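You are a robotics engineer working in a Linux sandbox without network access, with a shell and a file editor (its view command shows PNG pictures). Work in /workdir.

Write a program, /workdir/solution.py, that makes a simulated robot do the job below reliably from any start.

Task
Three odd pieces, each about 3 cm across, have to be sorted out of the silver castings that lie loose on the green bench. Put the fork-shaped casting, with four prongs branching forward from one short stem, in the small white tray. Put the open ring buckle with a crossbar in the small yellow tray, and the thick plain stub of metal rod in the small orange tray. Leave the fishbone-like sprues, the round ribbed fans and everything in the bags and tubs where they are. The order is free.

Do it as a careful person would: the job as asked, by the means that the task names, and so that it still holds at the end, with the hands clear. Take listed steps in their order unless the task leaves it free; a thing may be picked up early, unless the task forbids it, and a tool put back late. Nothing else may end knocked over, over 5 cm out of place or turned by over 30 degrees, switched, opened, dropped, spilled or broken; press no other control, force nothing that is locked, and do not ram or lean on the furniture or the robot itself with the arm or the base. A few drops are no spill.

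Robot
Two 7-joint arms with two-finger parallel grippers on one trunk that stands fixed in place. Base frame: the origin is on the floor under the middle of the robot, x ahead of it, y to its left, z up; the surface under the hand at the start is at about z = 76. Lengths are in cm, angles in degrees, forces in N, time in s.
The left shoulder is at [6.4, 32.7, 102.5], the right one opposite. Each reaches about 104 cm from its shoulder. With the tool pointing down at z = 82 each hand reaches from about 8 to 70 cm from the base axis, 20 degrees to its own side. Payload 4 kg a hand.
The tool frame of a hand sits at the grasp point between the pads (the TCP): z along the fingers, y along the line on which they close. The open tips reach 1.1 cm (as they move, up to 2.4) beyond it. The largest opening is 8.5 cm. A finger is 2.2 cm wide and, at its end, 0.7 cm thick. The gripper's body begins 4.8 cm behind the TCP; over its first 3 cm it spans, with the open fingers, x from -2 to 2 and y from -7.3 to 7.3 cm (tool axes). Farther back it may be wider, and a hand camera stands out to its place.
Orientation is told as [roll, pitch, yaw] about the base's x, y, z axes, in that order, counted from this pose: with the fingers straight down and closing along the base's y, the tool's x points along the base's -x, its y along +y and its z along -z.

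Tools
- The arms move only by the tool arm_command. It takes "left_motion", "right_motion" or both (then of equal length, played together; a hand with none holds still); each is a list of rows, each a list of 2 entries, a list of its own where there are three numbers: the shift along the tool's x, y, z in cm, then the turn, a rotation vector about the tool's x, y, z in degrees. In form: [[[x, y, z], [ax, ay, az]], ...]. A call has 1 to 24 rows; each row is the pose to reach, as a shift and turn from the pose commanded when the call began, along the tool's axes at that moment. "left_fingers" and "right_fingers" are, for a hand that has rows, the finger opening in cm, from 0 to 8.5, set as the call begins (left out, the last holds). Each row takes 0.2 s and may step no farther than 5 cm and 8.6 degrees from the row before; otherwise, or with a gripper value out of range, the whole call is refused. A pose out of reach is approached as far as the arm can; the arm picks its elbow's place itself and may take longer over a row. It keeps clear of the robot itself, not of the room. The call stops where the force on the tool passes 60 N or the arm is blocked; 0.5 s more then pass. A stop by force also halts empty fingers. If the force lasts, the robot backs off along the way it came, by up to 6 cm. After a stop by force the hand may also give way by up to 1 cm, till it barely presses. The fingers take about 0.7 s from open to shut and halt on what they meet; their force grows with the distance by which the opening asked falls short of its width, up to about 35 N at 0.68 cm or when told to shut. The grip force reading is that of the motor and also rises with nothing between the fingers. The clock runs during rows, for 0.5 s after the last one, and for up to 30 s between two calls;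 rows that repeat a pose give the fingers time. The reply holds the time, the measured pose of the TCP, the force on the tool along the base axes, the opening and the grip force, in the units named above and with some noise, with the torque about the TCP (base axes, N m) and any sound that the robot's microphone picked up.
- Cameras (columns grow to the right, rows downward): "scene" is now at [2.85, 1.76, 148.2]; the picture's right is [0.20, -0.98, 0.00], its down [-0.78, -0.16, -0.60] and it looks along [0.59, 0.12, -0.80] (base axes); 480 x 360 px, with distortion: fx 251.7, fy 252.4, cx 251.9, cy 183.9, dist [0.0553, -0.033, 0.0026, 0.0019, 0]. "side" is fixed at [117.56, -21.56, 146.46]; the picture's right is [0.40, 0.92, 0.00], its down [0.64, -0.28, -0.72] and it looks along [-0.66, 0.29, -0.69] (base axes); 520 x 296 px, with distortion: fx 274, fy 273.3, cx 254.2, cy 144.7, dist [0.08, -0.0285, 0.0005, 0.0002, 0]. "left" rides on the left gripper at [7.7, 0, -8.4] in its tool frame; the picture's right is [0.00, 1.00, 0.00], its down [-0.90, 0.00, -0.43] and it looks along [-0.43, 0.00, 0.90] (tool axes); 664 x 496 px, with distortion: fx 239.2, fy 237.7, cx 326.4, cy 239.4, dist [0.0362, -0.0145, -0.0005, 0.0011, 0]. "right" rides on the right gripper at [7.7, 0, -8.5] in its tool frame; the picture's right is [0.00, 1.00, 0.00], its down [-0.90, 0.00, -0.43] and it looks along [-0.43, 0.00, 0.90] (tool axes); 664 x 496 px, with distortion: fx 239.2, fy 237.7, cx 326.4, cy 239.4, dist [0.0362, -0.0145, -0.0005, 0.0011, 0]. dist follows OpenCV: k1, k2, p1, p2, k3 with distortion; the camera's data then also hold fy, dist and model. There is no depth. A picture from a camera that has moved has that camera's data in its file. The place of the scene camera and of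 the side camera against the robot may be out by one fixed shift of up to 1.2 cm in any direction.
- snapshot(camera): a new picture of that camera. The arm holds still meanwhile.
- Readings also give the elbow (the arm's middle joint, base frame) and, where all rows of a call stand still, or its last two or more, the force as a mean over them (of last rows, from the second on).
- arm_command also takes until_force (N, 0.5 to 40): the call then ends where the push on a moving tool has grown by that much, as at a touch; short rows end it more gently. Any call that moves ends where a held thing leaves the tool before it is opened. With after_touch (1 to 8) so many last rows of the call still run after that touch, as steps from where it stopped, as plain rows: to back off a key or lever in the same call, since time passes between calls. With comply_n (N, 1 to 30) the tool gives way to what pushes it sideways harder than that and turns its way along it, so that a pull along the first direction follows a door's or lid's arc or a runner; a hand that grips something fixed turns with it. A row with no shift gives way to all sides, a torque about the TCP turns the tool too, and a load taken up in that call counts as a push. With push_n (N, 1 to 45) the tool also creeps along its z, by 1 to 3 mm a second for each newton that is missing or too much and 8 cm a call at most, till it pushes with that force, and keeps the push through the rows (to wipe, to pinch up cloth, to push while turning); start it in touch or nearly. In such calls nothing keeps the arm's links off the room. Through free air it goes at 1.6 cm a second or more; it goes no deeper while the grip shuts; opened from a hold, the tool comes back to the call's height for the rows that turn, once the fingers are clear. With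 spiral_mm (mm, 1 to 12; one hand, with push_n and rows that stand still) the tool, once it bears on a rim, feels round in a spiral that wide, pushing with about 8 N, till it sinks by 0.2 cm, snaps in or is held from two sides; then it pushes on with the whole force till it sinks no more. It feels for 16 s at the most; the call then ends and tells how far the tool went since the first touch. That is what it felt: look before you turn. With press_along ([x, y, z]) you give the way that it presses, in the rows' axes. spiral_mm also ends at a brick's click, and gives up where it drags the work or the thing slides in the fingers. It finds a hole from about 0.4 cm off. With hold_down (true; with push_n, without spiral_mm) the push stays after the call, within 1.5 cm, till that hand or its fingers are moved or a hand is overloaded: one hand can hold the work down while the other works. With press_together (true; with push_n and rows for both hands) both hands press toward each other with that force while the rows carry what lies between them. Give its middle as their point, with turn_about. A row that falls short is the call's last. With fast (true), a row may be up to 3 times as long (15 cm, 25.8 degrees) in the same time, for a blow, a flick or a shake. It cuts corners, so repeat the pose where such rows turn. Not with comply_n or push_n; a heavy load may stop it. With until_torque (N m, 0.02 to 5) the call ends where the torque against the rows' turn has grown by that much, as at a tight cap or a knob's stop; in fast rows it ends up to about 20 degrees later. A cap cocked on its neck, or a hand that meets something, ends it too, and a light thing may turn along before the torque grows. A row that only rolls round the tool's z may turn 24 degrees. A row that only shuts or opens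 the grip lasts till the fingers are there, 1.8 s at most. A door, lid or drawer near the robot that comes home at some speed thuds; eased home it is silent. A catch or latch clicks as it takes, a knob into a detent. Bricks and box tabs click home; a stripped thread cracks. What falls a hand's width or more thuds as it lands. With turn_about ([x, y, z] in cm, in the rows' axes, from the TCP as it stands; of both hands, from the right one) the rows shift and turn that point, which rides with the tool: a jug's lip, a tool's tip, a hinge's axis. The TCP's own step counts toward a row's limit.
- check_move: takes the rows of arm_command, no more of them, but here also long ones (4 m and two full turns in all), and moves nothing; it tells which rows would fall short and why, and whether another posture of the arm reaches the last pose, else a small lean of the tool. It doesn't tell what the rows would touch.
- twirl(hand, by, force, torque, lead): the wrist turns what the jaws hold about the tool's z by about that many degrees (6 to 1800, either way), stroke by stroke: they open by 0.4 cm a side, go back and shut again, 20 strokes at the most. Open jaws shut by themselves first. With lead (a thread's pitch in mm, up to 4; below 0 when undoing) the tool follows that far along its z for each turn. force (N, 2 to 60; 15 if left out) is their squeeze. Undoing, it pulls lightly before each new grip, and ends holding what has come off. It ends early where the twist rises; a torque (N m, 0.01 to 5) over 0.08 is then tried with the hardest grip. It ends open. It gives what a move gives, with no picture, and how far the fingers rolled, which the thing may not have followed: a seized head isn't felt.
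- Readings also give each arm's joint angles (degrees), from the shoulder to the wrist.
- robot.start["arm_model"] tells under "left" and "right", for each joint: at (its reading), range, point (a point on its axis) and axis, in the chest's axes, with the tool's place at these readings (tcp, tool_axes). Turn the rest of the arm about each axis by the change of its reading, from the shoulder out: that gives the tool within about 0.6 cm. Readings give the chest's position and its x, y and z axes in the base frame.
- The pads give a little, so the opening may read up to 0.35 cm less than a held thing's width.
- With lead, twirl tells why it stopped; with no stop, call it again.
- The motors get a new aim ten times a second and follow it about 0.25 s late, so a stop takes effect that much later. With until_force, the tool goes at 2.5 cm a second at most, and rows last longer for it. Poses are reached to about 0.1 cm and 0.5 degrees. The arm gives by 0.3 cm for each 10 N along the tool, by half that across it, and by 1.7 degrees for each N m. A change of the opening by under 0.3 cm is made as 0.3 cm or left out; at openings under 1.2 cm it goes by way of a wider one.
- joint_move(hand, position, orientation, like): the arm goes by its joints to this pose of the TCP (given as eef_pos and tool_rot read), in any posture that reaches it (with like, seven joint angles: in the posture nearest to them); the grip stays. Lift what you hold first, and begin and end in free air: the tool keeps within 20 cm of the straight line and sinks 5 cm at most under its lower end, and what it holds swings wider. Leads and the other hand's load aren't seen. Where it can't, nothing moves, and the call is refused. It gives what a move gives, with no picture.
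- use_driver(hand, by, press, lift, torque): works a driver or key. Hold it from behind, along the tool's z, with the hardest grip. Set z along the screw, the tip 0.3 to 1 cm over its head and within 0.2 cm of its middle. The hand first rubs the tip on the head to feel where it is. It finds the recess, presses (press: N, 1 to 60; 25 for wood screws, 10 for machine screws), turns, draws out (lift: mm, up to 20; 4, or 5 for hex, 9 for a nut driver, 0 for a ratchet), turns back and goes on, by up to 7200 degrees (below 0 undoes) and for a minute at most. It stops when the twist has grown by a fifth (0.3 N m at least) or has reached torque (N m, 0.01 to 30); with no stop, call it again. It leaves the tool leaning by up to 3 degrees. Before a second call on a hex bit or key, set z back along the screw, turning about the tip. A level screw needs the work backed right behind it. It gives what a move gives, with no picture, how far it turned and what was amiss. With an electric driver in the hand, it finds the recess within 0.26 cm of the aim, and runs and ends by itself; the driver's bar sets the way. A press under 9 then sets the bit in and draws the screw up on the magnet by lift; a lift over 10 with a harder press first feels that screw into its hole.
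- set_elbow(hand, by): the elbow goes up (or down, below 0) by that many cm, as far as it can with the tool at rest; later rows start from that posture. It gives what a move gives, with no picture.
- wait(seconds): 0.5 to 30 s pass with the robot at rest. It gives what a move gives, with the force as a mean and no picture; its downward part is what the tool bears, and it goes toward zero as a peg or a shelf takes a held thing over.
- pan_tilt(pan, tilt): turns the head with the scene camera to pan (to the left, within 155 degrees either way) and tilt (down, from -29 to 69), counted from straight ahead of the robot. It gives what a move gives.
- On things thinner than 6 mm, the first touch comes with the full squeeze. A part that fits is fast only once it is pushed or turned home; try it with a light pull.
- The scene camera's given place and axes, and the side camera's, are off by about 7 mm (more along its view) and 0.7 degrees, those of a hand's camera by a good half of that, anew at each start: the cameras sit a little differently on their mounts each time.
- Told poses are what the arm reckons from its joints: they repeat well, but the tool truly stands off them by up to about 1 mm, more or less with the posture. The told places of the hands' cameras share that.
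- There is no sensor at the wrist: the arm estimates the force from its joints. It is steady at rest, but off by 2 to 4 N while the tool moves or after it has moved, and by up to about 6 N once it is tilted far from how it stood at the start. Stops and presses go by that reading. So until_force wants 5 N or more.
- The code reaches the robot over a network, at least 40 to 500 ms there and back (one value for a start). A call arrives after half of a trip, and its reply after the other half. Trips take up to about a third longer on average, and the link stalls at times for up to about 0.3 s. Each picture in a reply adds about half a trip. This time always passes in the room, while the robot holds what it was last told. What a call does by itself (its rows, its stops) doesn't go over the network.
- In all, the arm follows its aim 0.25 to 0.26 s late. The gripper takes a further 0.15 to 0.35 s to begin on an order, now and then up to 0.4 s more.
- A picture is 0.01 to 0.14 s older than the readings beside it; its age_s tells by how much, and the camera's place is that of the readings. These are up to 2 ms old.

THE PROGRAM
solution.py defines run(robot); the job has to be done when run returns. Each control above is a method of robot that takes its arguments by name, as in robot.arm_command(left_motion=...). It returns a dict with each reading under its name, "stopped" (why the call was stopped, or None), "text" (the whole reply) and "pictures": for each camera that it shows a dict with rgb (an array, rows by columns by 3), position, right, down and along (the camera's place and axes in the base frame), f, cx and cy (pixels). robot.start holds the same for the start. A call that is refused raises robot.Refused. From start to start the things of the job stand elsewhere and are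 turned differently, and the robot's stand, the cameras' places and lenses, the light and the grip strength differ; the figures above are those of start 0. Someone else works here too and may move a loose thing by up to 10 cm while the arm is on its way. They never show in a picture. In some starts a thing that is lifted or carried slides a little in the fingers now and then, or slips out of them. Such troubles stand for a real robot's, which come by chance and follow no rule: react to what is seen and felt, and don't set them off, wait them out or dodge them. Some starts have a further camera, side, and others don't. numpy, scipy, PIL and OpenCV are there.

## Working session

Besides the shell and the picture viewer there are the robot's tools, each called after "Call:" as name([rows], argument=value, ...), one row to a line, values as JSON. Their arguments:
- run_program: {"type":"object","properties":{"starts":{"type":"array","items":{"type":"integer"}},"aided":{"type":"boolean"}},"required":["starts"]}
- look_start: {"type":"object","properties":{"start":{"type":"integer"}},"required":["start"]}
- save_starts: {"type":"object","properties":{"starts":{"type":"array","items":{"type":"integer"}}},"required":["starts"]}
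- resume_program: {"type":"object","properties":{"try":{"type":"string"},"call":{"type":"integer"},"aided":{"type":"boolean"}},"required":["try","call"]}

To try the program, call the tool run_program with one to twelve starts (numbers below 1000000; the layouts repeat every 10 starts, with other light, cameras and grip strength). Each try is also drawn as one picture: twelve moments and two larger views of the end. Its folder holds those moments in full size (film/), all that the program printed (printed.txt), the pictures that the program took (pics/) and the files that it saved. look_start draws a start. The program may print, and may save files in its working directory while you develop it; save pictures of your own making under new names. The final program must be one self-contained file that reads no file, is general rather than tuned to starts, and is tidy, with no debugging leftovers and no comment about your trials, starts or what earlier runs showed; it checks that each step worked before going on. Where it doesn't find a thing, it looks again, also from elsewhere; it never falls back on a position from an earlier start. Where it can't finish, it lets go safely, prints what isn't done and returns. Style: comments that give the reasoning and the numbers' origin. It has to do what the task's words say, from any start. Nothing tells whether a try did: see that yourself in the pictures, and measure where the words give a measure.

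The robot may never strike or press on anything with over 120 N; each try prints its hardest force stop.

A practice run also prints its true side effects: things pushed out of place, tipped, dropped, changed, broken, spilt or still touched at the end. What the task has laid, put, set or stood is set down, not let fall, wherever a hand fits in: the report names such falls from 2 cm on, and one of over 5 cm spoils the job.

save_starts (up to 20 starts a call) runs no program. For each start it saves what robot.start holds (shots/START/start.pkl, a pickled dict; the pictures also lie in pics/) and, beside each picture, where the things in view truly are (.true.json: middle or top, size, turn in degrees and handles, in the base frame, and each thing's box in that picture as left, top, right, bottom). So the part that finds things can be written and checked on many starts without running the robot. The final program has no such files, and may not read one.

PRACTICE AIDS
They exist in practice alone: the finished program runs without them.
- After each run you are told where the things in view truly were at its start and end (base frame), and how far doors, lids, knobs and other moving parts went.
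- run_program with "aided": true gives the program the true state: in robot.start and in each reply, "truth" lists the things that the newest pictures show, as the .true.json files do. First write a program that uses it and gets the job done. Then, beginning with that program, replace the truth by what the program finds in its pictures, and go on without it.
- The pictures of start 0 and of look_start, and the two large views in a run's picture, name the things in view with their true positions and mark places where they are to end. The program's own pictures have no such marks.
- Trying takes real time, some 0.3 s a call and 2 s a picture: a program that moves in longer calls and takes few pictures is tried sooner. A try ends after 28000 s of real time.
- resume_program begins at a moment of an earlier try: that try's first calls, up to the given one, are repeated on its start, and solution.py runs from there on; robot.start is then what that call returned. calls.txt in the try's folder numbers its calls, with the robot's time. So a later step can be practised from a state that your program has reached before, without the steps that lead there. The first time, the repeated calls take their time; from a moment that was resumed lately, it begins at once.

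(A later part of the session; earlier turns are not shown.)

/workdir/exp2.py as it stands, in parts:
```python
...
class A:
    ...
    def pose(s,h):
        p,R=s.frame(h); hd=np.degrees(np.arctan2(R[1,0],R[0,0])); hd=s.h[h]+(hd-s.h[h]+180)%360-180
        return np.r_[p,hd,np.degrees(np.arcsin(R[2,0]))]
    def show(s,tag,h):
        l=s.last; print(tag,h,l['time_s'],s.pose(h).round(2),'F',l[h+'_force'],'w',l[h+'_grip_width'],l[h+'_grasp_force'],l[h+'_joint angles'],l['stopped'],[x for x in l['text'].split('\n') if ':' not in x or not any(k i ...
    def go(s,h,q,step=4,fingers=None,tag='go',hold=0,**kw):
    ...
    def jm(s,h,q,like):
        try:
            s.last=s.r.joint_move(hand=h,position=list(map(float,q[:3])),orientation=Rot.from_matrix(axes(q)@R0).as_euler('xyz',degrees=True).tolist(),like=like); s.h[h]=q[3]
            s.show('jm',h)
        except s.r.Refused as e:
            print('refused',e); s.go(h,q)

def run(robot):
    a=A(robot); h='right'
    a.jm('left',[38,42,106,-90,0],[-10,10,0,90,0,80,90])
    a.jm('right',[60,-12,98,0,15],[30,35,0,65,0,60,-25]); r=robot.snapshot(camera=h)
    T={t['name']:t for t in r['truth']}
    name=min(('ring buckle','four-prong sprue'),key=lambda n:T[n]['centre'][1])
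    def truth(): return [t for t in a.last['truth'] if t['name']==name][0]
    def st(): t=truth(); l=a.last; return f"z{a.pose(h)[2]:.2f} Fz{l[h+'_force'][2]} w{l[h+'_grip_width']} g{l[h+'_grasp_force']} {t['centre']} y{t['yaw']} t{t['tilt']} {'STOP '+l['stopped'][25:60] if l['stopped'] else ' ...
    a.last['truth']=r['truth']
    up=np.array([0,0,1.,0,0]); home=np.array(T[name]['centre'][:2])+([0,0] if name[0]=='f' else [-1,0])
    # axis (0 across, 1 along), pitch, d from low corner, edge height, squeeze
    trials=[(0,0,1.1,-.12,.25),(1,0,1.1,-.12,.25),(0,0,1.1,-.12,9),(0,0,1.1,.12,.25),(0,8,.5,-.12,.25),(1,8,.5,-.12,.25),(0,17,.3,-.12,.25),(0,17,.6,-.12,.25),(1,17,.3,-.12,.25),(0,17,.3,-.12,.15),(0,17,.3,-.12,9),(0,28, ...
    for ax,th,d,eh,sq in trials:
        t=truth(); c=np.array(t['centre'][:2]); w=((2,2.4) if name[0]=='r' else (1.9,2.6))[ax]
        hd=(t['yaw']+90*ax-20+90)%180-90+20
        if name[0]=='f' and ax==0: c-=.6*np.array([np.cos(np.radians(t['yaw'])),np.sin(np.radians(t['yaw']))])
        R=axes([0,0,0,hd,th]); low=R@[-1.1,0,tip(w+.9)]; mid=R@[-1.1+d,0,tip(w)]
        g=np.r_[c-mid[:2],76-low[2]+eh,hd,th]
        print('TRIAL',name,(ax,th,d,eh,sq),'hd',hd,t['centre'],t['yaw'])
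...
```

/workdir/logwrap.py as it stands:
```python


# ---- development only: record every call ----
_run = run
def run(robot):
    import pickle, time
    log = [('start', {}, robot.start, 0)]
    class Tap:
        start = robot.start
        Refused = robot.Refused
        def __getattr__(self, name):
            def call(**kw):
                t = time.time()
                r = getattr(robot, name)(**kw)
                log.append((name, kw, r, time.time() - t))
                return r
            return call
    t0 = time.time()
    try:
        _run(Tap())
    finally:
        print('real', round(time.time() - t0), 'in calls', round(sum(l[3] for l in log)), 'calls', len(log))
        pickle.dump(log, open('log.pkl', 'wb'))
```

View /workdir/start0/pics/000_scene.png

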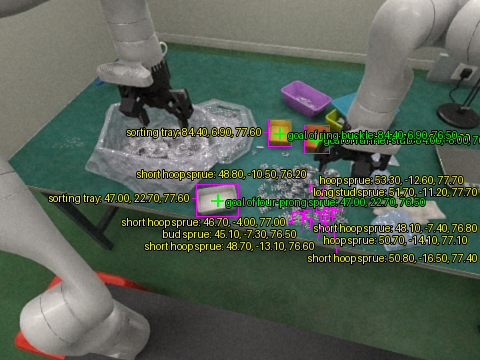

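View /workdir/view/o0.png

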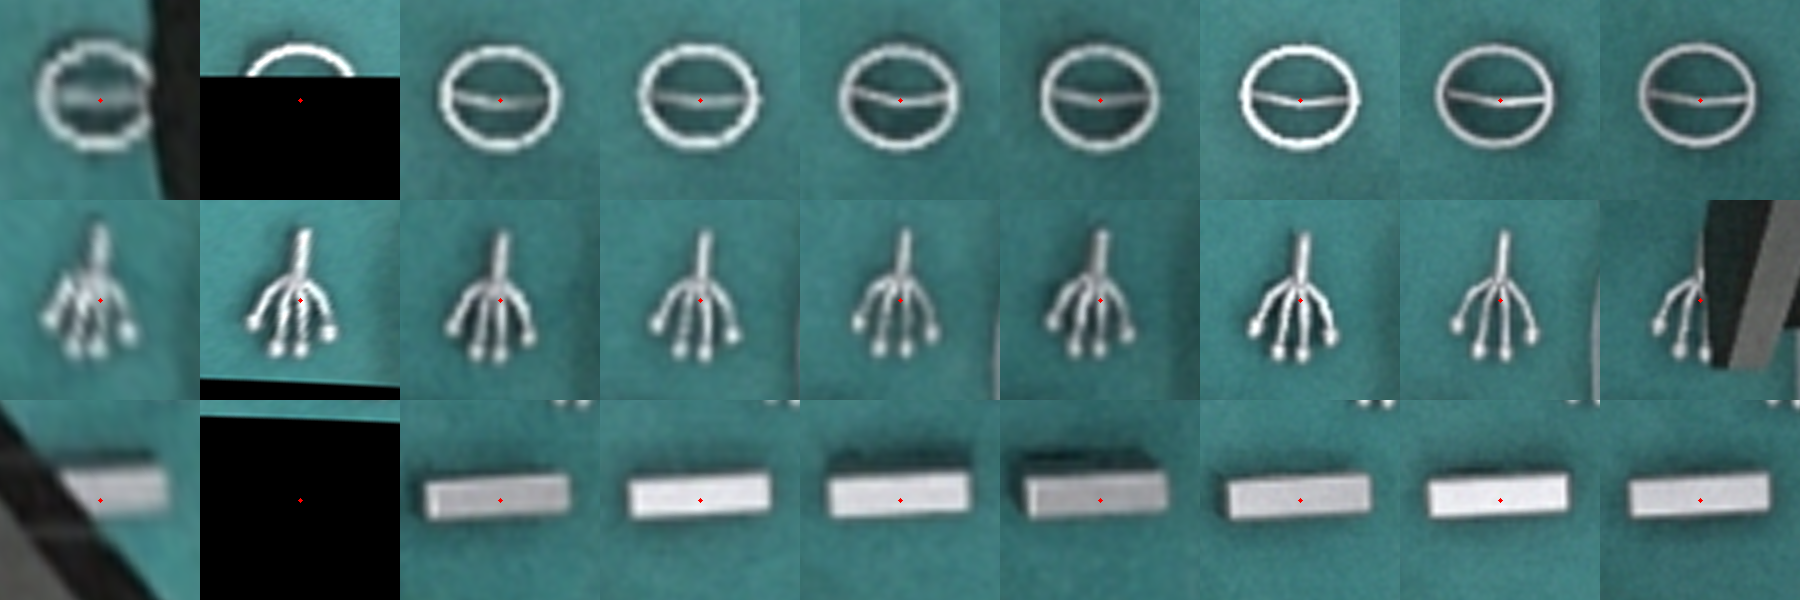

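```bash
cd /workdir; for s in 11 14; do echo == $s; cut -c1-150 runs/005_start$s/printed.txt | grep -v '^jm' | head -70; done
```

```text
== 11
TRIAL four-prong sprue (0, 0, 1.1, -0.12, 0.25) hd 12.0 [69.7, -8.4, 76.2] -168.0
  down  z78.36 Fz2.8 w2.8 g0.0 [69.7, -8.4, 76.2] y-168.0 t0 
  close z78.41 Fz2.7 w1.8 g18.1 [69.7, -8.4, 76.2] y-168.0 t0 
  lift  z79.59 Fz-1.3 w1.8 g18.4 [69.7, -8.4, 77.4] y-168.0 t0 
  hold  z79.80 Fz-0.7 w1.8 g18.3 [69.2, -8.5, 77.6] y-168.0 t0 
  done  z80.07 Fz-1.3 w2.8 g0.1 [69.2, -8.5, 76.2] y-168.0 t0 
TRIAL four-prong sprue (1, 0, 1.1, -0.12, 0.25) hd 102.0 [69.2, -8.5, 76.2] -168.0
  down  z78.32 Fz0.9 w3.52 g0.2 [69.2, -8.5, 76.2] y-168.0 t0 
  close z78.40 Fz2.0 w2.52 g17.5 [69.3, -8.5, 76.2] y-168.0 t0 
  lift  z79.63 Fz-2.4 w2.52 g17.6 [69.2, -8.6, 77.4] y-168.0 t0 
  hold  z79.87 Fz-0.5 w2.52 g17.2 [69.9, -8.5, 77.7] y-168.0 t0 
  done  z80.19 Fz-0.3 w3.52 g0.1 [69.9, -8.5, 76.2] y-168.0 t0 
TRIAL four-prong sprue (0, 0, 1.1, -0.12, 9) hd 12.0 [69.9, -8.5, 76.2] -168.0
  down  z78.37 Fz0.7 w2.8 g0.0 [69.9, -8.5, 76.2] y-168.0 t0 
  close z78.42 Fz2.9 w1.8 g22.2 [69.9, -8.5, 76.2] y-166.0 t0 
  lift  z79.80 Fz-2.1 w1.8 g22.8 [70.0, -8.5, 77.6] y-166.0 t0 
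  hold  z79.91 Fz-1.3 w1.8 g23.3 [69.3, -8.6, 77.7] y-167.0 t1 
  done  z79.83 Fz-2.7 w2.8 g0.1 [69.1, -8.5, 76.2] y-166.0 t0 
TRIAL four-prong sprue (0, 0, 1.1, 0.12, 0.25) hd 14.0 [69.1, -8.5, 76.2] -166.0
  down  z78.48 Fz0.8 w2.8 g0.1 [69.1, -8.5, 76.2] y-166.0 t0 
  close z78.51 Fz0.9 w1.76 g1.4 [69.1, -8.5, 76.2] y-167.0 t0 
  lift  z80.01 Fz0.1 w1.76 g1.7 [69.2, -8.5, 77.7] y-167.0 t1 
  done  z81.52 Fz-1.2 w2.84 g0.1 [69.2, -8.5, 76.2] y-167.0 t0 
TRIAL four-prong sprue (0, 8, 0.5, -0.12, 0.25) hd 13.0 [69.2, -8.5, 76.2] -167.0
  down  z78.49 Fz1.0 w2.84 g0.1 [69.2, -8.5, 76.2] y-167.0 t0 
  close z78.54 Fz4.0 w1.76 g18.9 [69.2, -8.6, 76.2] y-169.0 t0 
  lift  z79.78 Fz-1.7 w1.76 g18.8 [69.0, -8.5, 77.4] y-169.0 t1 
  hold  z79.97 Fz-1.3 w1.76 g19.0 [69.1, -8.6, 77.6] y-169.0 t0 
  done  z80.04 Fz-1.2 w2.76 g0.1 [69.1, -8.5, 76.2] y-169.0 t0 
TRIAL four-prong sprue (1, 8, 0.5, -0.12, 0.25) hd 101.0 [69.1, -8.5, 76.2] -169.0
  down  z78.44 Fz2.2 w3.48 g0.1 [69.1, -8.5, 76.2] y-169.0 t0 
  close z78.50 Fz3.2 w2.48 g22.3 [69.2, -8.4, 76.2] y-169.0 t0 
  lift  z79.82 Fz-0.8 w2.48 g23.3 [69.1, -8.5, 77.5] y-169.0 t1 
  hold  z79.98 Fz0.6 w2.48 g23.0 [69.7, -8.4, 77.7] y-169.0 t0 
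  done  z80.07 Fz-2.1 w3.48 g0.1 [69.7, -8.3, 76.2] y-168.0 t0 
TRIAL four-prong sprue (0, 17, 0.3, -0.12, 0.25) hd 12.0 [69.7, -8.3, 76.2] -168.0
  down  z78.59 Fz2.6 w2.76 g0.1 [69.7, -8.3, 76.2] y-168.0 t0 
  close z78.64 Fz2.6 w1.76 g23.3 [69.7, -8.3, 76.2] y-172.0 t0 
  lift  z79.55 Fz-1.3 w1.64 g0.1 [69.7, -8.3, 76.2] y-172.0 t0 STOP and): the held thing left the tool;
  done  z80.98 Fz-2.3 w2.76 g0.0 [69.7, -8.3, 76.2] y-172.0 t0 
TRIAL four-prong sprue (0, 17, 0.6, -0.12, 0.25) hd 8.0 [69.7, -8.3, 76.2] -172.0
  down  z78.58 Fz2.4 w2.76 g0.2 [69.7, -8.3, 76.2] y-172.0 t0 
  close z78.65 Fz2.4 w1.72 g0.9 [69.8, -8.4, 76.2] y-173.0 t0 
  lift  z79.92 Fz-1.0 w1.72 g1.2 [69.6, -8.1, 77.5] y-173.0 t0 
  done  z81.30 Fz-1.2 w2.8 g0.0 [69.7, -8.1, 76.2] y-172.0 t0 
TRIAL four-prong sprue (1, 17, 0.3, -0.12, 0.25) hd 98.0 [69.7, -8.1, 76.2] -172.0
  down  z78.52 Fz1.7 w3.52 g0.1 [69.7, -8.1, 76.2] y-172.0 t0 
  close z78.60 Fz2.0 w2.48 g17.5 [69.7, -8.1, 76.2] y-172.0 t0 
  lift  z79.88 Fz-1.6 w2.48 g22.1 [69.8, -8.1, 77.5] y-172.0 t0 
  hold  z80.02 Fz0.1 w2.48 g22.5 [69.7, -8.4, 77.6] y-172.0 t0 
  done  z80.05 Fz-3.1 w3.48 g0.0 [69.8, -8.4, 76.2] y-172.0 t0 
TRIAL four-prong sprue (0, 17, 0.3, -0.12, 0.15) hd 8.0 [69.8, -8.4, 76.2] -172.0
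  down  z78.57 Fz1.6 w2.76 g0.1 [69.8, -8.4, 76.2] y-172.0 t0 
  close z78.62 Fz3.8 w1.76 g15.1 [69.8, -8.3, 76.2] y-171.0 t0 
  lift  z79.95 Fz-1.5 w1.76 g14.6 [69.7, -8.3, 77.5] y-171.0 t0 
  hold  z80.10 Fz-0.1 w1.76 g15.2 [69.1, -8.4, 77.7] y-171.0 t0 
  done  z80.12 Fz-0.5 w2.76 g0.1 [69.1, -8.4, 76.2] y-172.0 t0 
TRIAL four-prong sprue (0, 17, 0.3, -0.12, 9) hd 8.0 [69.1, -8.4, 76.2] -172.0
  down  z78.59 Fz2.9 w2.8 g0.4 [69.1, -8.4, 76.2] y-172.0 t0 
  close z78.63 Fz3.8 w1.76 g22.8 [69.1, -8.4, 76.2] y-173.0 t0 
  lift  z79.96 Fz-0.7 w1.76 g22.8 [69.1, -8.4, 77.5] y-173.0 t0 
  hold  z80.06 Fz-1.7 w0.0 g18.1 [68.2, -11.1, 76.2] y-172.0 t180 STOP and): the held thing left the tool;
  done  z80.19 Fz0.3 w2.8 g0.1 [68.2, -11.1, 76.2] y-172.0 t180 
TRIAL four-prong sprue (0, 28, 0.25, -0.12, 0.25) hd 8.0 [68.2, -11.1, 76.2] -172.0
  down  z78.61 Fz3.1 w2.8 g0.0 [68.2, -11.1, 76.2] y-172.0 t180 
  close z78.66 Fz3.1 w1.84 g17.3 [68.2, -11.1, 76.2] y-172.0 t180 
  lift  z79.90 Fz-1.0 w1.84 g17.3 [68.2, -11.2, 77.4] y-172.0 t179 
  hold  z80.20 Fz-0.7 w1.84 g16.9 [69.1, -8.5, 77.7] y-172.0 t180 
  done  z80.17 Fz-1.6 w2.76 g0.0 [69.2, -8.6, 76.2] y-172.0 t180 
real 429 in calls 429 calls 116
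== 14
TRIAL ring buckle (0, 0, 1.1, -0.12, 0.25) hd -28.0 [74.3, -18.0, 76.2] 152.0
  down  z78.31 Fz6.1 w2.92 g0.6 [74.3, -18.0, 76.2] y152.0 t0 
  close z78.37 Fz7.1 w1.72 g7.1 [74.3, -18.0, 76.2] y168.0 t0 
  lift  z79.67 Fz0.6 w1.72 g7.0 [74.3, -18.0, 77.5] y168.0 t0 
  hold  z79.81 Fz1.1 w1.72 g7.4 [73.3, -17.9, 77.6] y168.0 t0 
  done  z79.91 Fz0.9 w2.84 g0.0 [73.3, -18.0, 76.2] y168.0 t0 
TRIAL ring buckle (1, 0, 1.1, -0.12, 0.25) hd 78.0 [73.3, -18.0, 76.2] 168.0
  down  z78.31 Fz5.3 w3.28 g0.2 [73.3, -18.0, 76.2] y168.0 t0 
  close z78.37 Fz4.9 w2.36 g20.7 [73.3, -18.0, 76.2] y168.0 t0 
  lift  z79.73 Fz-1.0 w2.36 g20.3 [73.3, -18.0, 77.5] y168.0 t0 
  hold  z79.85 Fz1.3 w2.36 g20.4 [73.3, -18.1, 77.7] y168.0 t1 
  done  z79.85 Fz2.1 w3.32 g0.0 [73.3, -18.0, 76.2] y168.0 t0 
TRIAL ring buckle (0, 0, 1.1, -0.12, 9) hd -12.0 [73.3, -18.0, 76.2] 168.0
  down  z78.33 Fz3.8 w2.92 g0.1 [73.3, -18.0, 76.2] y168.0 t0 
  close z78.41 Fz5.7 w1.72 g34.5 [73.5, -18.0, 76.2] y-177.0 t1 
  lift  z79.62 Fz0.2 w1.72 g34.5 [73.3, -18.0, 77.4] y-176.0 t1 
  hold  z79.85 Fz-0.2 w1.72 g34.7 [73.4, -18.1, 77.7] y-177.0 t1 
  done  z79.88 Fz0.6 w2.88 g0.0 [73.3, -18.1, 76.2] y-176.0 t0 
TRIAL ring buckle (0, 0, 1.1, 0.12, 0.25) hd 4.0 [73.3, -18.1, 76.2] -176.0
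  down  z78.40 Fz2.5 w2.88 g0.0 [73.3, -18.1, 76.2] y-176.0 t0 
  close z78.47 Fz2.6 w1.68 g9.6 [73.3, -18.1, 76.2] y-160.0 t2 
  lift  z79.93 Fz-0.1 w1.68 g10.1 [73.3, -18.1, 77.7] y-160.0 t2 
  hold  z79.85 Fz2.0 w1.68 g9.2 [73.2, -18.1, 77.6] y-160.0 t2 
  done  z80.14 Fz0.0 w2.92 g0.0 [73.3, -18.0, 76.2] y-160.0 t0 
TRIAL ring buckle (0, 8, 0.5, -0.12, 0.25) hd 20.0 [73.3, -18.0, 76.2] -160.0
  down  z78.45 Fz3.1 w2.96 g0.4 [73.3, -18.0, 76.2] y-160.0 t0 
  close z78.51 Fz5.0 w1.84 g2.7 [73.5, -18.1, 76.2] y-153.0 t0 
  lift  z79.89 Fz-0.9 w1.76 g0.2 [73.4, -18.0, 76.2] y-147.0 t0 
  done  z81.33 Fz-1.1 w2.96 g0.1 [73.4, -18.0, 76.2] y-147.0 t0 
TRIAL ring buckle (1, 8, 0.5, -0.12, 0.25) hd -57.0 [73.4, -18.0, 76.2] -147.0
  down  z78.43 Fz5.1 w3.32 g0.0 [73.4, -18.0, 76.2] y-147.0 t0 
  close z78.51 Fz5.8 w2.36 g18.1 [73.4, -17.9, 76.2] y-148.0 t0 
  lift  z79.76 Fz1.4 w2.36 g17.3 [73.5, -17.9, 77.5] y-148.0 t0 
  hold  z79.92 Fz-0.2 w2.36 g17.1 [73.3, -17.9, 77.6] y-148.0 t0 
  done  z80.00 Fz-0.1 w3.32 g0.1 [73.3, -18.0, 76.2] y-148.0 t0 
TRIAL ring buckle (0, 17, 0.3, -0.12, 0.25) hd 32.0 [73.3, -18.0, 76.2] -148.0
  down  z78.54 Fz3.5 w2.92 g0.0 [73.3, -18.0, 76.2] y-148.0 t0 
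  close z78.59 Fz2.7 w1.72 g0.1 [73.4, -18.1, 76.2] y-135.0 t0 
  lift  z79.90 Fz0.0 w1.72 g0.0 [73.4, -18.1, 76.2] y-135.0 t0 
  done  z81.50 Fz0.6 w2.92 g0.0 [73.4, -18.1, 76.2] y-135.0 t0 
TRIAL ring buckle (0, 17, 0.6, -0.12, 0.25) hd 45.0 [73.4, -18.1, 76.2] -135.0
  down  z78.57 Fz5.1 w2.92 g0.0 [73.4, -18.1, 76.2] y-135.0 t0 
  close z78.58 Fz4.9 w1.76 g1.4 [73.6, -18.3, 76.2] y-129.0 t0 
  lift  z79.91 Fz1.5 w1.72 g0.1 [73.5, -18.2, 76.2] y-126.0 t0 
  done  z81.39 Fz2.0 w2.92 g0.2 [73.5, -18.2, 76.2] y-126.0 t0 
TRIAL ring buckle (1, 17, 0.3, -0.12, 0.25) hd -36.0 [73.5, -18.2, 76.2] -126.0
  down  z78.51 Fz4.1 w3.32 g0.3 [73.5, -18.2, 76.2] y-126.0 t0 
  close z78.59 Fz3.2 w2.32 g17.9 [73.5, -18.2, 76.2] y-126.0 t0 
  lift  z79.83 Fz-0.5 w2.32 g18.4 [73.5, -18.2, 77.5] y-126.0 t1 
  hold  z80.04 Fz1.1 w2.32 g18.1 [73.3, -18.0, 77.7] y-126.0 t0 
  done  z80.03 Fz0.7 w3.32 g0.0 [73.4, -18.0, 76.2] y-126.0 t0 
TRIAL ring buckle (0, 17, 0.3, -0.12, 0.15) hd 54.0 [73.4, -18.0, 76.2] -126.0
  down  z78.54 Fz3.8 w2.92 g0.0 [73.4, -18.0, 76.2] y-126.0 t0 
  close z78.59 Fz4.0 w1.92 g0.4 [73.5, -18.0, 76.2] y-123.0 t0 
  lift  z79.96 Fz0.9 w1.92 g0.1 [73.5, -18.0, 76.2] y-123.0 t0 
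  done  z81.46 Fz1.3 w2.92 g0.1 [73.5, -18.0, 76.2] y-123.0 t0 
TRIAL ring buckle (0, 17, 0.3, -0.12, 9) hd 57.0 [73.5, -18.0, 76.2] -123.0
  down  z78.54 Fz5.6 w2.92 g0.1 [73.5, -18.0, 76.2] y-123.0 t0 
  close z78.61 Fz5.0 w1.72 g34.6 [73.5, -18.0, 76.2] y-109.0 t1 
  lift  z79.92 Fz0.5 w1.72 g34.6 [73.6, -18.1, 77.5] y-109.0 t1 
  hold  z80.07 Fz1.7 w1.72 g34.5 [73.4, -18.1, 77.7] y-109.0 t2 
  done  z80.00 Fz-0.7 w2.88 g0.0 [73.4, -18.1, 76.2] y-109.0 t0 
TRIAL ring buckle (0, 28, 0.25, -0.12, 0.25) hd 71.0 [73.4, -18.1, 76.2] -109.0
  down  z78.58 Fz5.9 w2.88 g0.1 [73.4, -18.1, 76.2] y-109.0 t0 
  close z78.63 Fz6.0 w1.8 g1.1 [73.6, -18.1, 76.2] y-108.0 t0 
  lift  z79.87 Fz0.8 w1.8 g0.1 [73.6, -18.1, 76.2] y-106.0 t0 
  done  z81.38 Fz2.6 w2.88 g0.1 [73.6, -18.1, 76.2] y-106.0 t0 
real 406 in calls 406 calls 110
```

```bash
cd /workdir; cat > t1.py <<'E'
import pickle,numpy as np,cv2
from lab import *
for s in (0,3):
    L=pickle.load(open(f'runs/004_start{s}/log.pkl','rb'))
    P=[(kw['camera'],r['pictures'][kw['camera']]) for n,kw,r,t in L if n=='snapshot']
    P=[('left',L[0][2]['pictures']['left']),('right',L[0][2]['pictures']['right'])]+P[:7]
    im=[p['rgb'] for c,p in P]
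    g=np.vstack([np.hstack(im[i*3:i*3+3]) for i in range(3)])
    cv2.imwrite(f'view/sv{s}.png',g[...,::-1])
    print([round(t,1) for n,kw,r,t in L][:25])
    print(L[0][2]['pictures'].keys(), L[0][2].keys())
E
python3 t1.py
```

```text
[0, 10.1, 7.5, 2.0, 4.4, 1.9, 2.5, 2.3, 3.6, 3.2, 2.2, 3.9, 1.9, 3.4, 2.5, 3.3, 2.5, 4.8, 3.1, 2.2, 30.4, 48.7, 2.3, 2.3, 18.4]
dict_keys(['scene', 'right', 'left', 'side']) dict_keys(['stopped', 'text', 'time_s', 'left_eef_pos', 'left_tool_rot', 'left_force', 'left_wrist_torque', 'left_grip_width', 'left_grasp_force', 'left_joint angles', 'left_elbow', 'right_eef_pos', 'right_tool_rot', 'right_force', 'right_wrist_torque', 'right_grip_width', 'right_grasp_force', 'right_joint angles', 'right_elbow', 'chest position', 'chest axes', 'head pan, tilt', 'truth', 'pictures', 'arm_model'])
[0, 4.1, 6.2, 2.8, 4.1, 2.2, 2.3, 2.7, 4.0, 3.2, 2.6, 4.6, 2.0, 3.7, 2.6, 3.3, 2.2, 2.6, 3.2, 2.5, 2.3, 4.9, 2.2, 2.7, 2.2]
dict_keys(['scene', 'right', 'left', 'side']) dict_keys(['stopped', 'text', 'time_s', 'left_eef_pos', 'left_tool_rot', 'left_force', 'left_wrist_torque', 'left_grip_width', 'left_grasp_force', 'left_joint angles', 'left_elbow', 'right_eef_pos', 'right_tool_rot', 'right_force', 'right_wrist_torque', 'right_grip_width', 'right_grasp_force', 'right_joint angles', 'right_elbow', 'chest position', 'chest axes', 'head pan, tilt', 'truth', 'pictures', 'arm_model'])
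```

View /workdir/view/sv3.png

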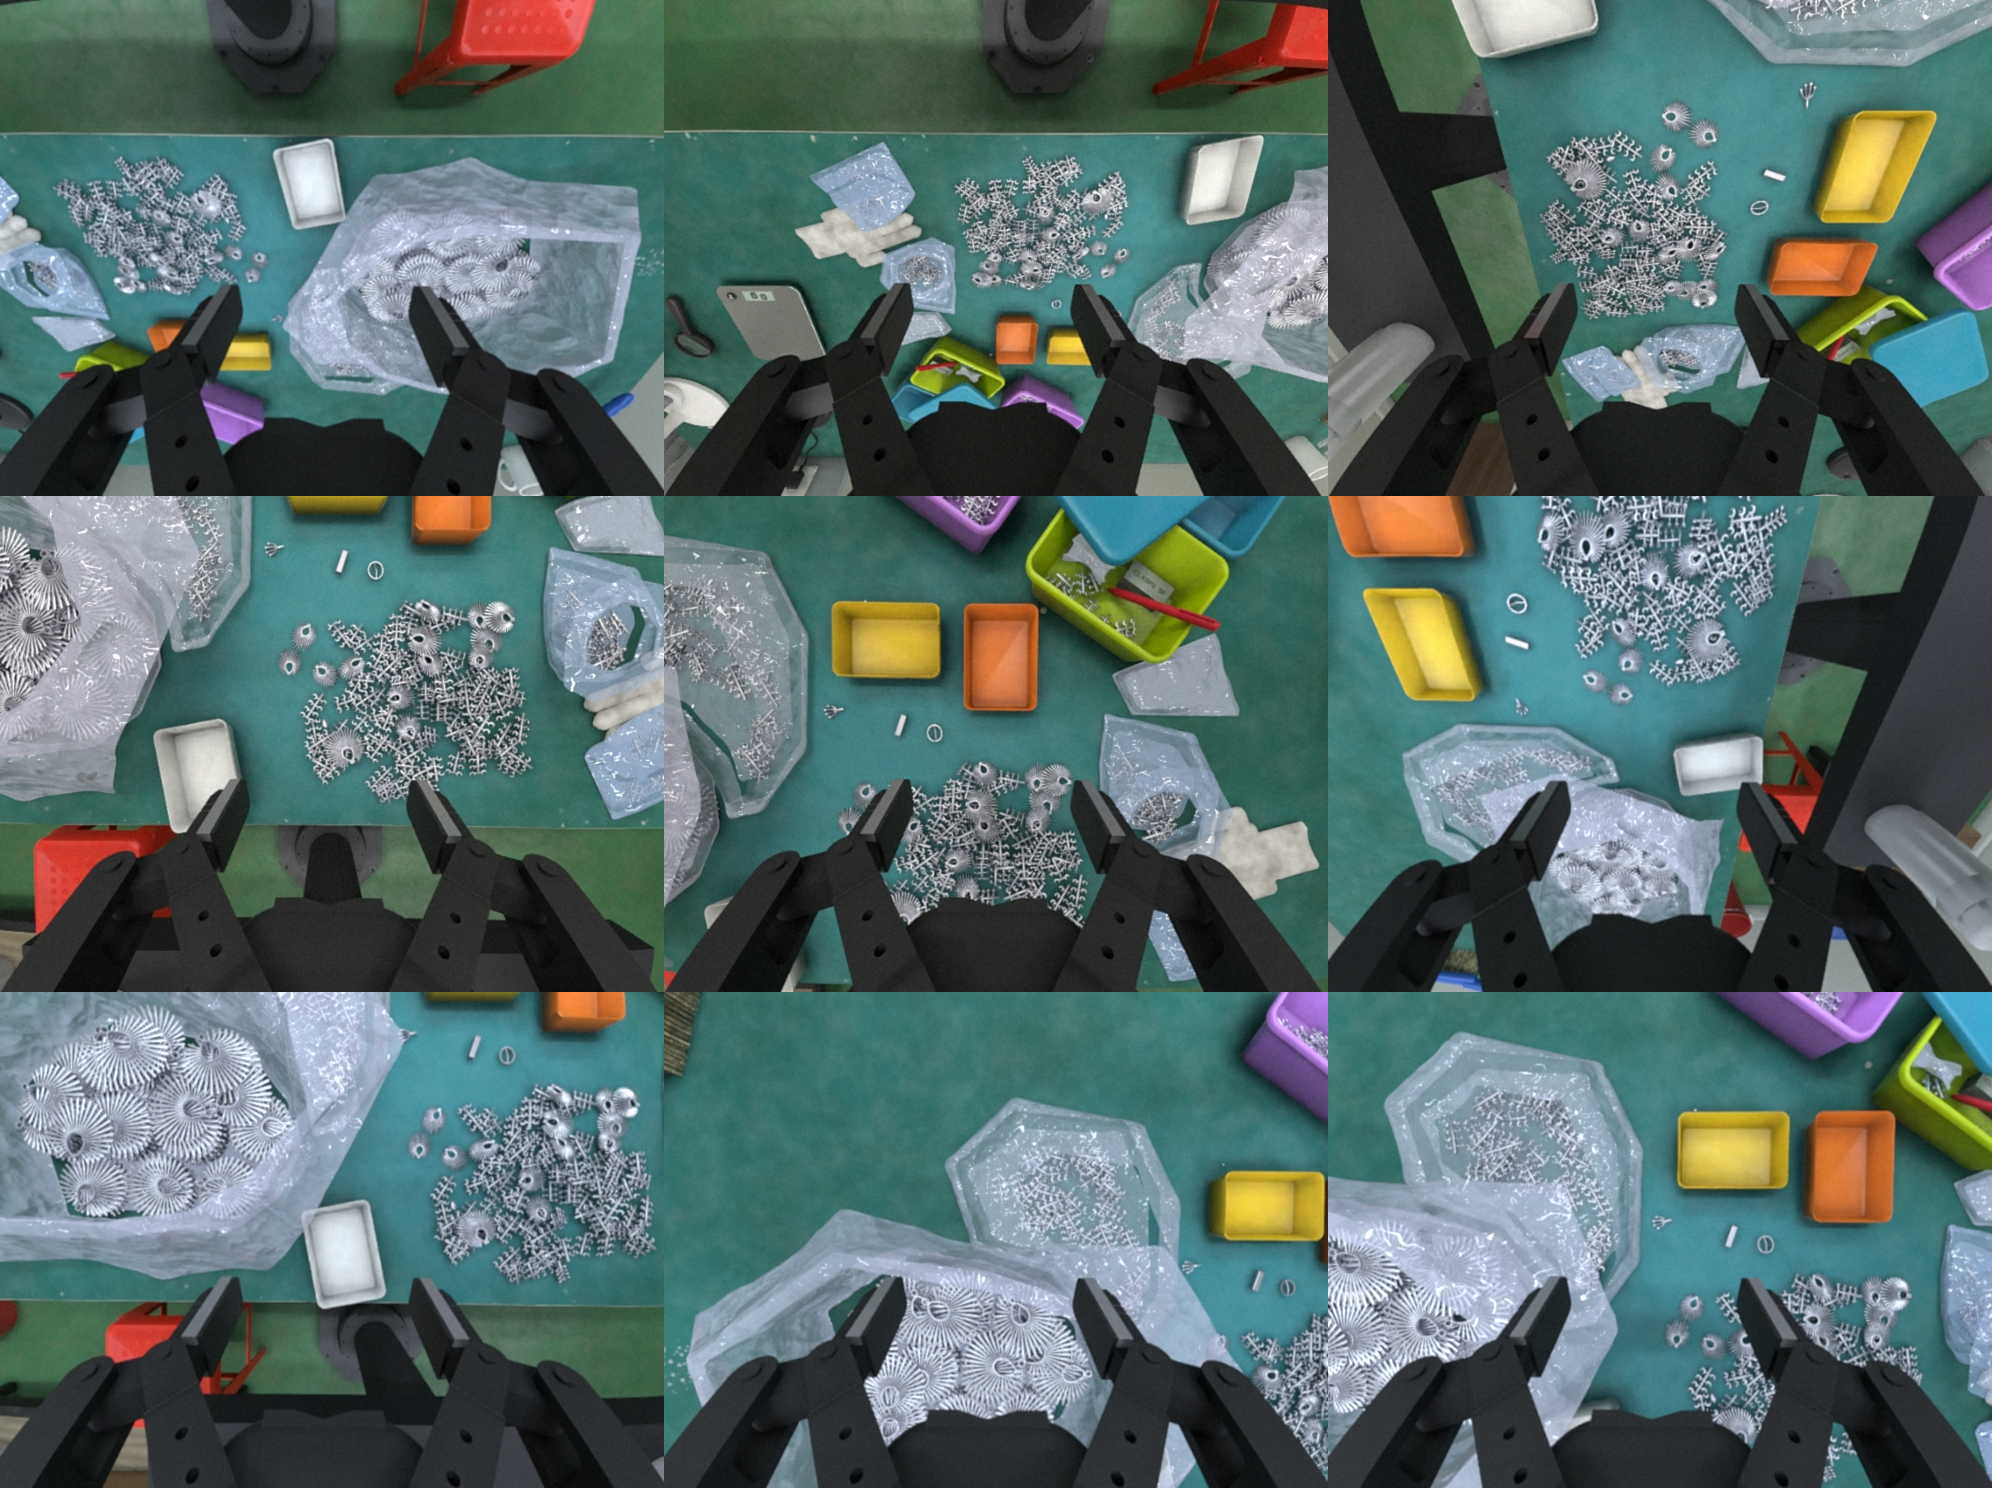

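```bash
cd /workdir; python3 - <<'E'
src=open('exp2.py').read()
head=src[:src.index('def run(robot):')].replace("s.show('jm',h)","pass")
body='''
def run(robot):
    a=A(robot); snap=lambda c:robot.snapshot(camera=c)
    a.jm('left',[34,46,106,-45,0],[-10,10,0,90,0,80,45])
    a.jm('right',[55,-2,100,90,0],[30,35,0,65,0,80,55]); snap('right')
    for q in ([44,2,97,0,25],[66,-12,97,0,25],[78,-32,98,45,30]):
        a.go('right',q); snap('right'); print((a.pose('right')-q).round(1),a.last['right_joint angles'])
    a.go('right',[34,-46,106,0,0])
    for q in ([52,5,102,-90,0],[42,20,99,0,25],[46,44,102,-60,25],[76,38,100,-45,30],[68,10,97,0,25]):
        a.go('left',q); snap('left'); print((a.pose('left')-q).round(1),a.last['left_joint angles'])
'''
open('solution.py','w').write(head+body+open('logwrap.py').read())
E
python3 - <<'E'
import pickle,numpy as np
for s in range(10):
    S=pickle.load(open(f'/workdir/shots/{s}/start.pkl','rb'))
    print(s,S['left_eef_pos'],S['left_tool_rot'],S['right_eef_pos'],S['right_tool_rot'],S['left_joint angles'],S['right_joint angles'])
E
```

```text
0 [44.56, 31.13, 110.12] [0.0, 0.0, 0.1] [44.67, -10.88, 103.48] [0.0, 0.0, 0.0] [129.1, -43.0, 74.6, 86.8, 42.4, 102.8, 131.6] [10.5, 22.1, -28.1, 83.9, 10.5, 76.6, 140.8]
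1 [50.1, 20.97, 101.17] [0.0, 0.0, -0.1] [44.25, -12.66, 105.84] [0.0, 0.0, -0.1] [-16.8, 30.6, -51.9, 84.2, 24.2, 77.0, 143.4] [1.5, 21.4, -38.6, 82.6, 13.3, 80.6, 139.6]
2 [50.89, 18.98, 105.04] [0.0, 0.0, 0.0] [47.88, -25.82, 101.84] [0.1, -0.1, -0.2] [-5.3, 26.7, -36.5, 76.4, 15.6, 81.9, 149.5] [-33.2, 33.4, -70.5, 89.3, 31.8, 79.8, 139.8]
3 [41.24, 20.31, 107.92] [0.1, 0.0, 0.0] [41.95, -18.85, 109.0] [0.0, -0.1, 0.0] [3.1, 9.9, -19.9, 90.1, 3.5, 80.6, 156.6] [-22.3, 18.7, -60.3, 85.7, 16.2, 84.9, 141.9]
4 [44.73, 10.72, 107.92] [0.0, 0.0, 0.0] [49.19, -23.22, 106.32] [0.0, -0.1, -0.1] [12.0, 20.8, -26.7, 77.0, 9.3, 84.3, 141.9] [-26.4, 32.2, -67.7, 79.6, 29.6, 87.3, 140.6]
5 [49.2, 22.98, 102.77] [0.0, -0.1, 0.0] [42.4, -17.77, 108.28] [0.1, 0.1, 0.1] [-7.0, 22.2, -29.0, 85.3, 10.9, 75.2, 157.1] [-11.7, 16.4, -45.9, 85.7, 11.6, 82.9, 145.7]
6 [49.95, 21.34, 100.35] [0.0, 0.0, 0.0] [41.31, -20.19, 107.67] [0.0, 0.0, 0.0] [-9.5, 26.4, -36.9, 86.0, 16.2, 73.0, 150.7] [-30.8, 21.9, -71.8, 89.4, 20.9, 83.8, 138.0]
7 [49.18, 23.11, 106.85] [0.0, 0.0, 0.0] [51.76, -16.55, 101.0] [0.0, 0.0, 0.0] [-14.9, 23.4, -42.4, 79.2, 15.6, 83.3, 153.0] [-4.6, 31.5, -41.2, 78.6, 20.7, 77.5, 143.2]
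8 [48.79, 23.96, 104.79] [0.0, 0.0, 0.0] [49.97, -21.42, 104.04] [0.1, -0.1, 0.0] [-29.3, 33.9, -71.4, 82.9, 32.0, 85.7, 138.8] [-18.8, 29.9, -55.3, 80.9, 24.5, 81.6, 143.7]
9 [49.64, 22.1, 102.72] [0.0, 0.0, 0.0] [51.55, -17.15, 102.26] [0.0, 0.0, 0.0] [-17.7, 28.1, -50.0, 83.7, 21.6, 78.2, 146.6] [-7.5, 31.7, -45.7, 77.7, 22.5, 79.8, 142.3]
```

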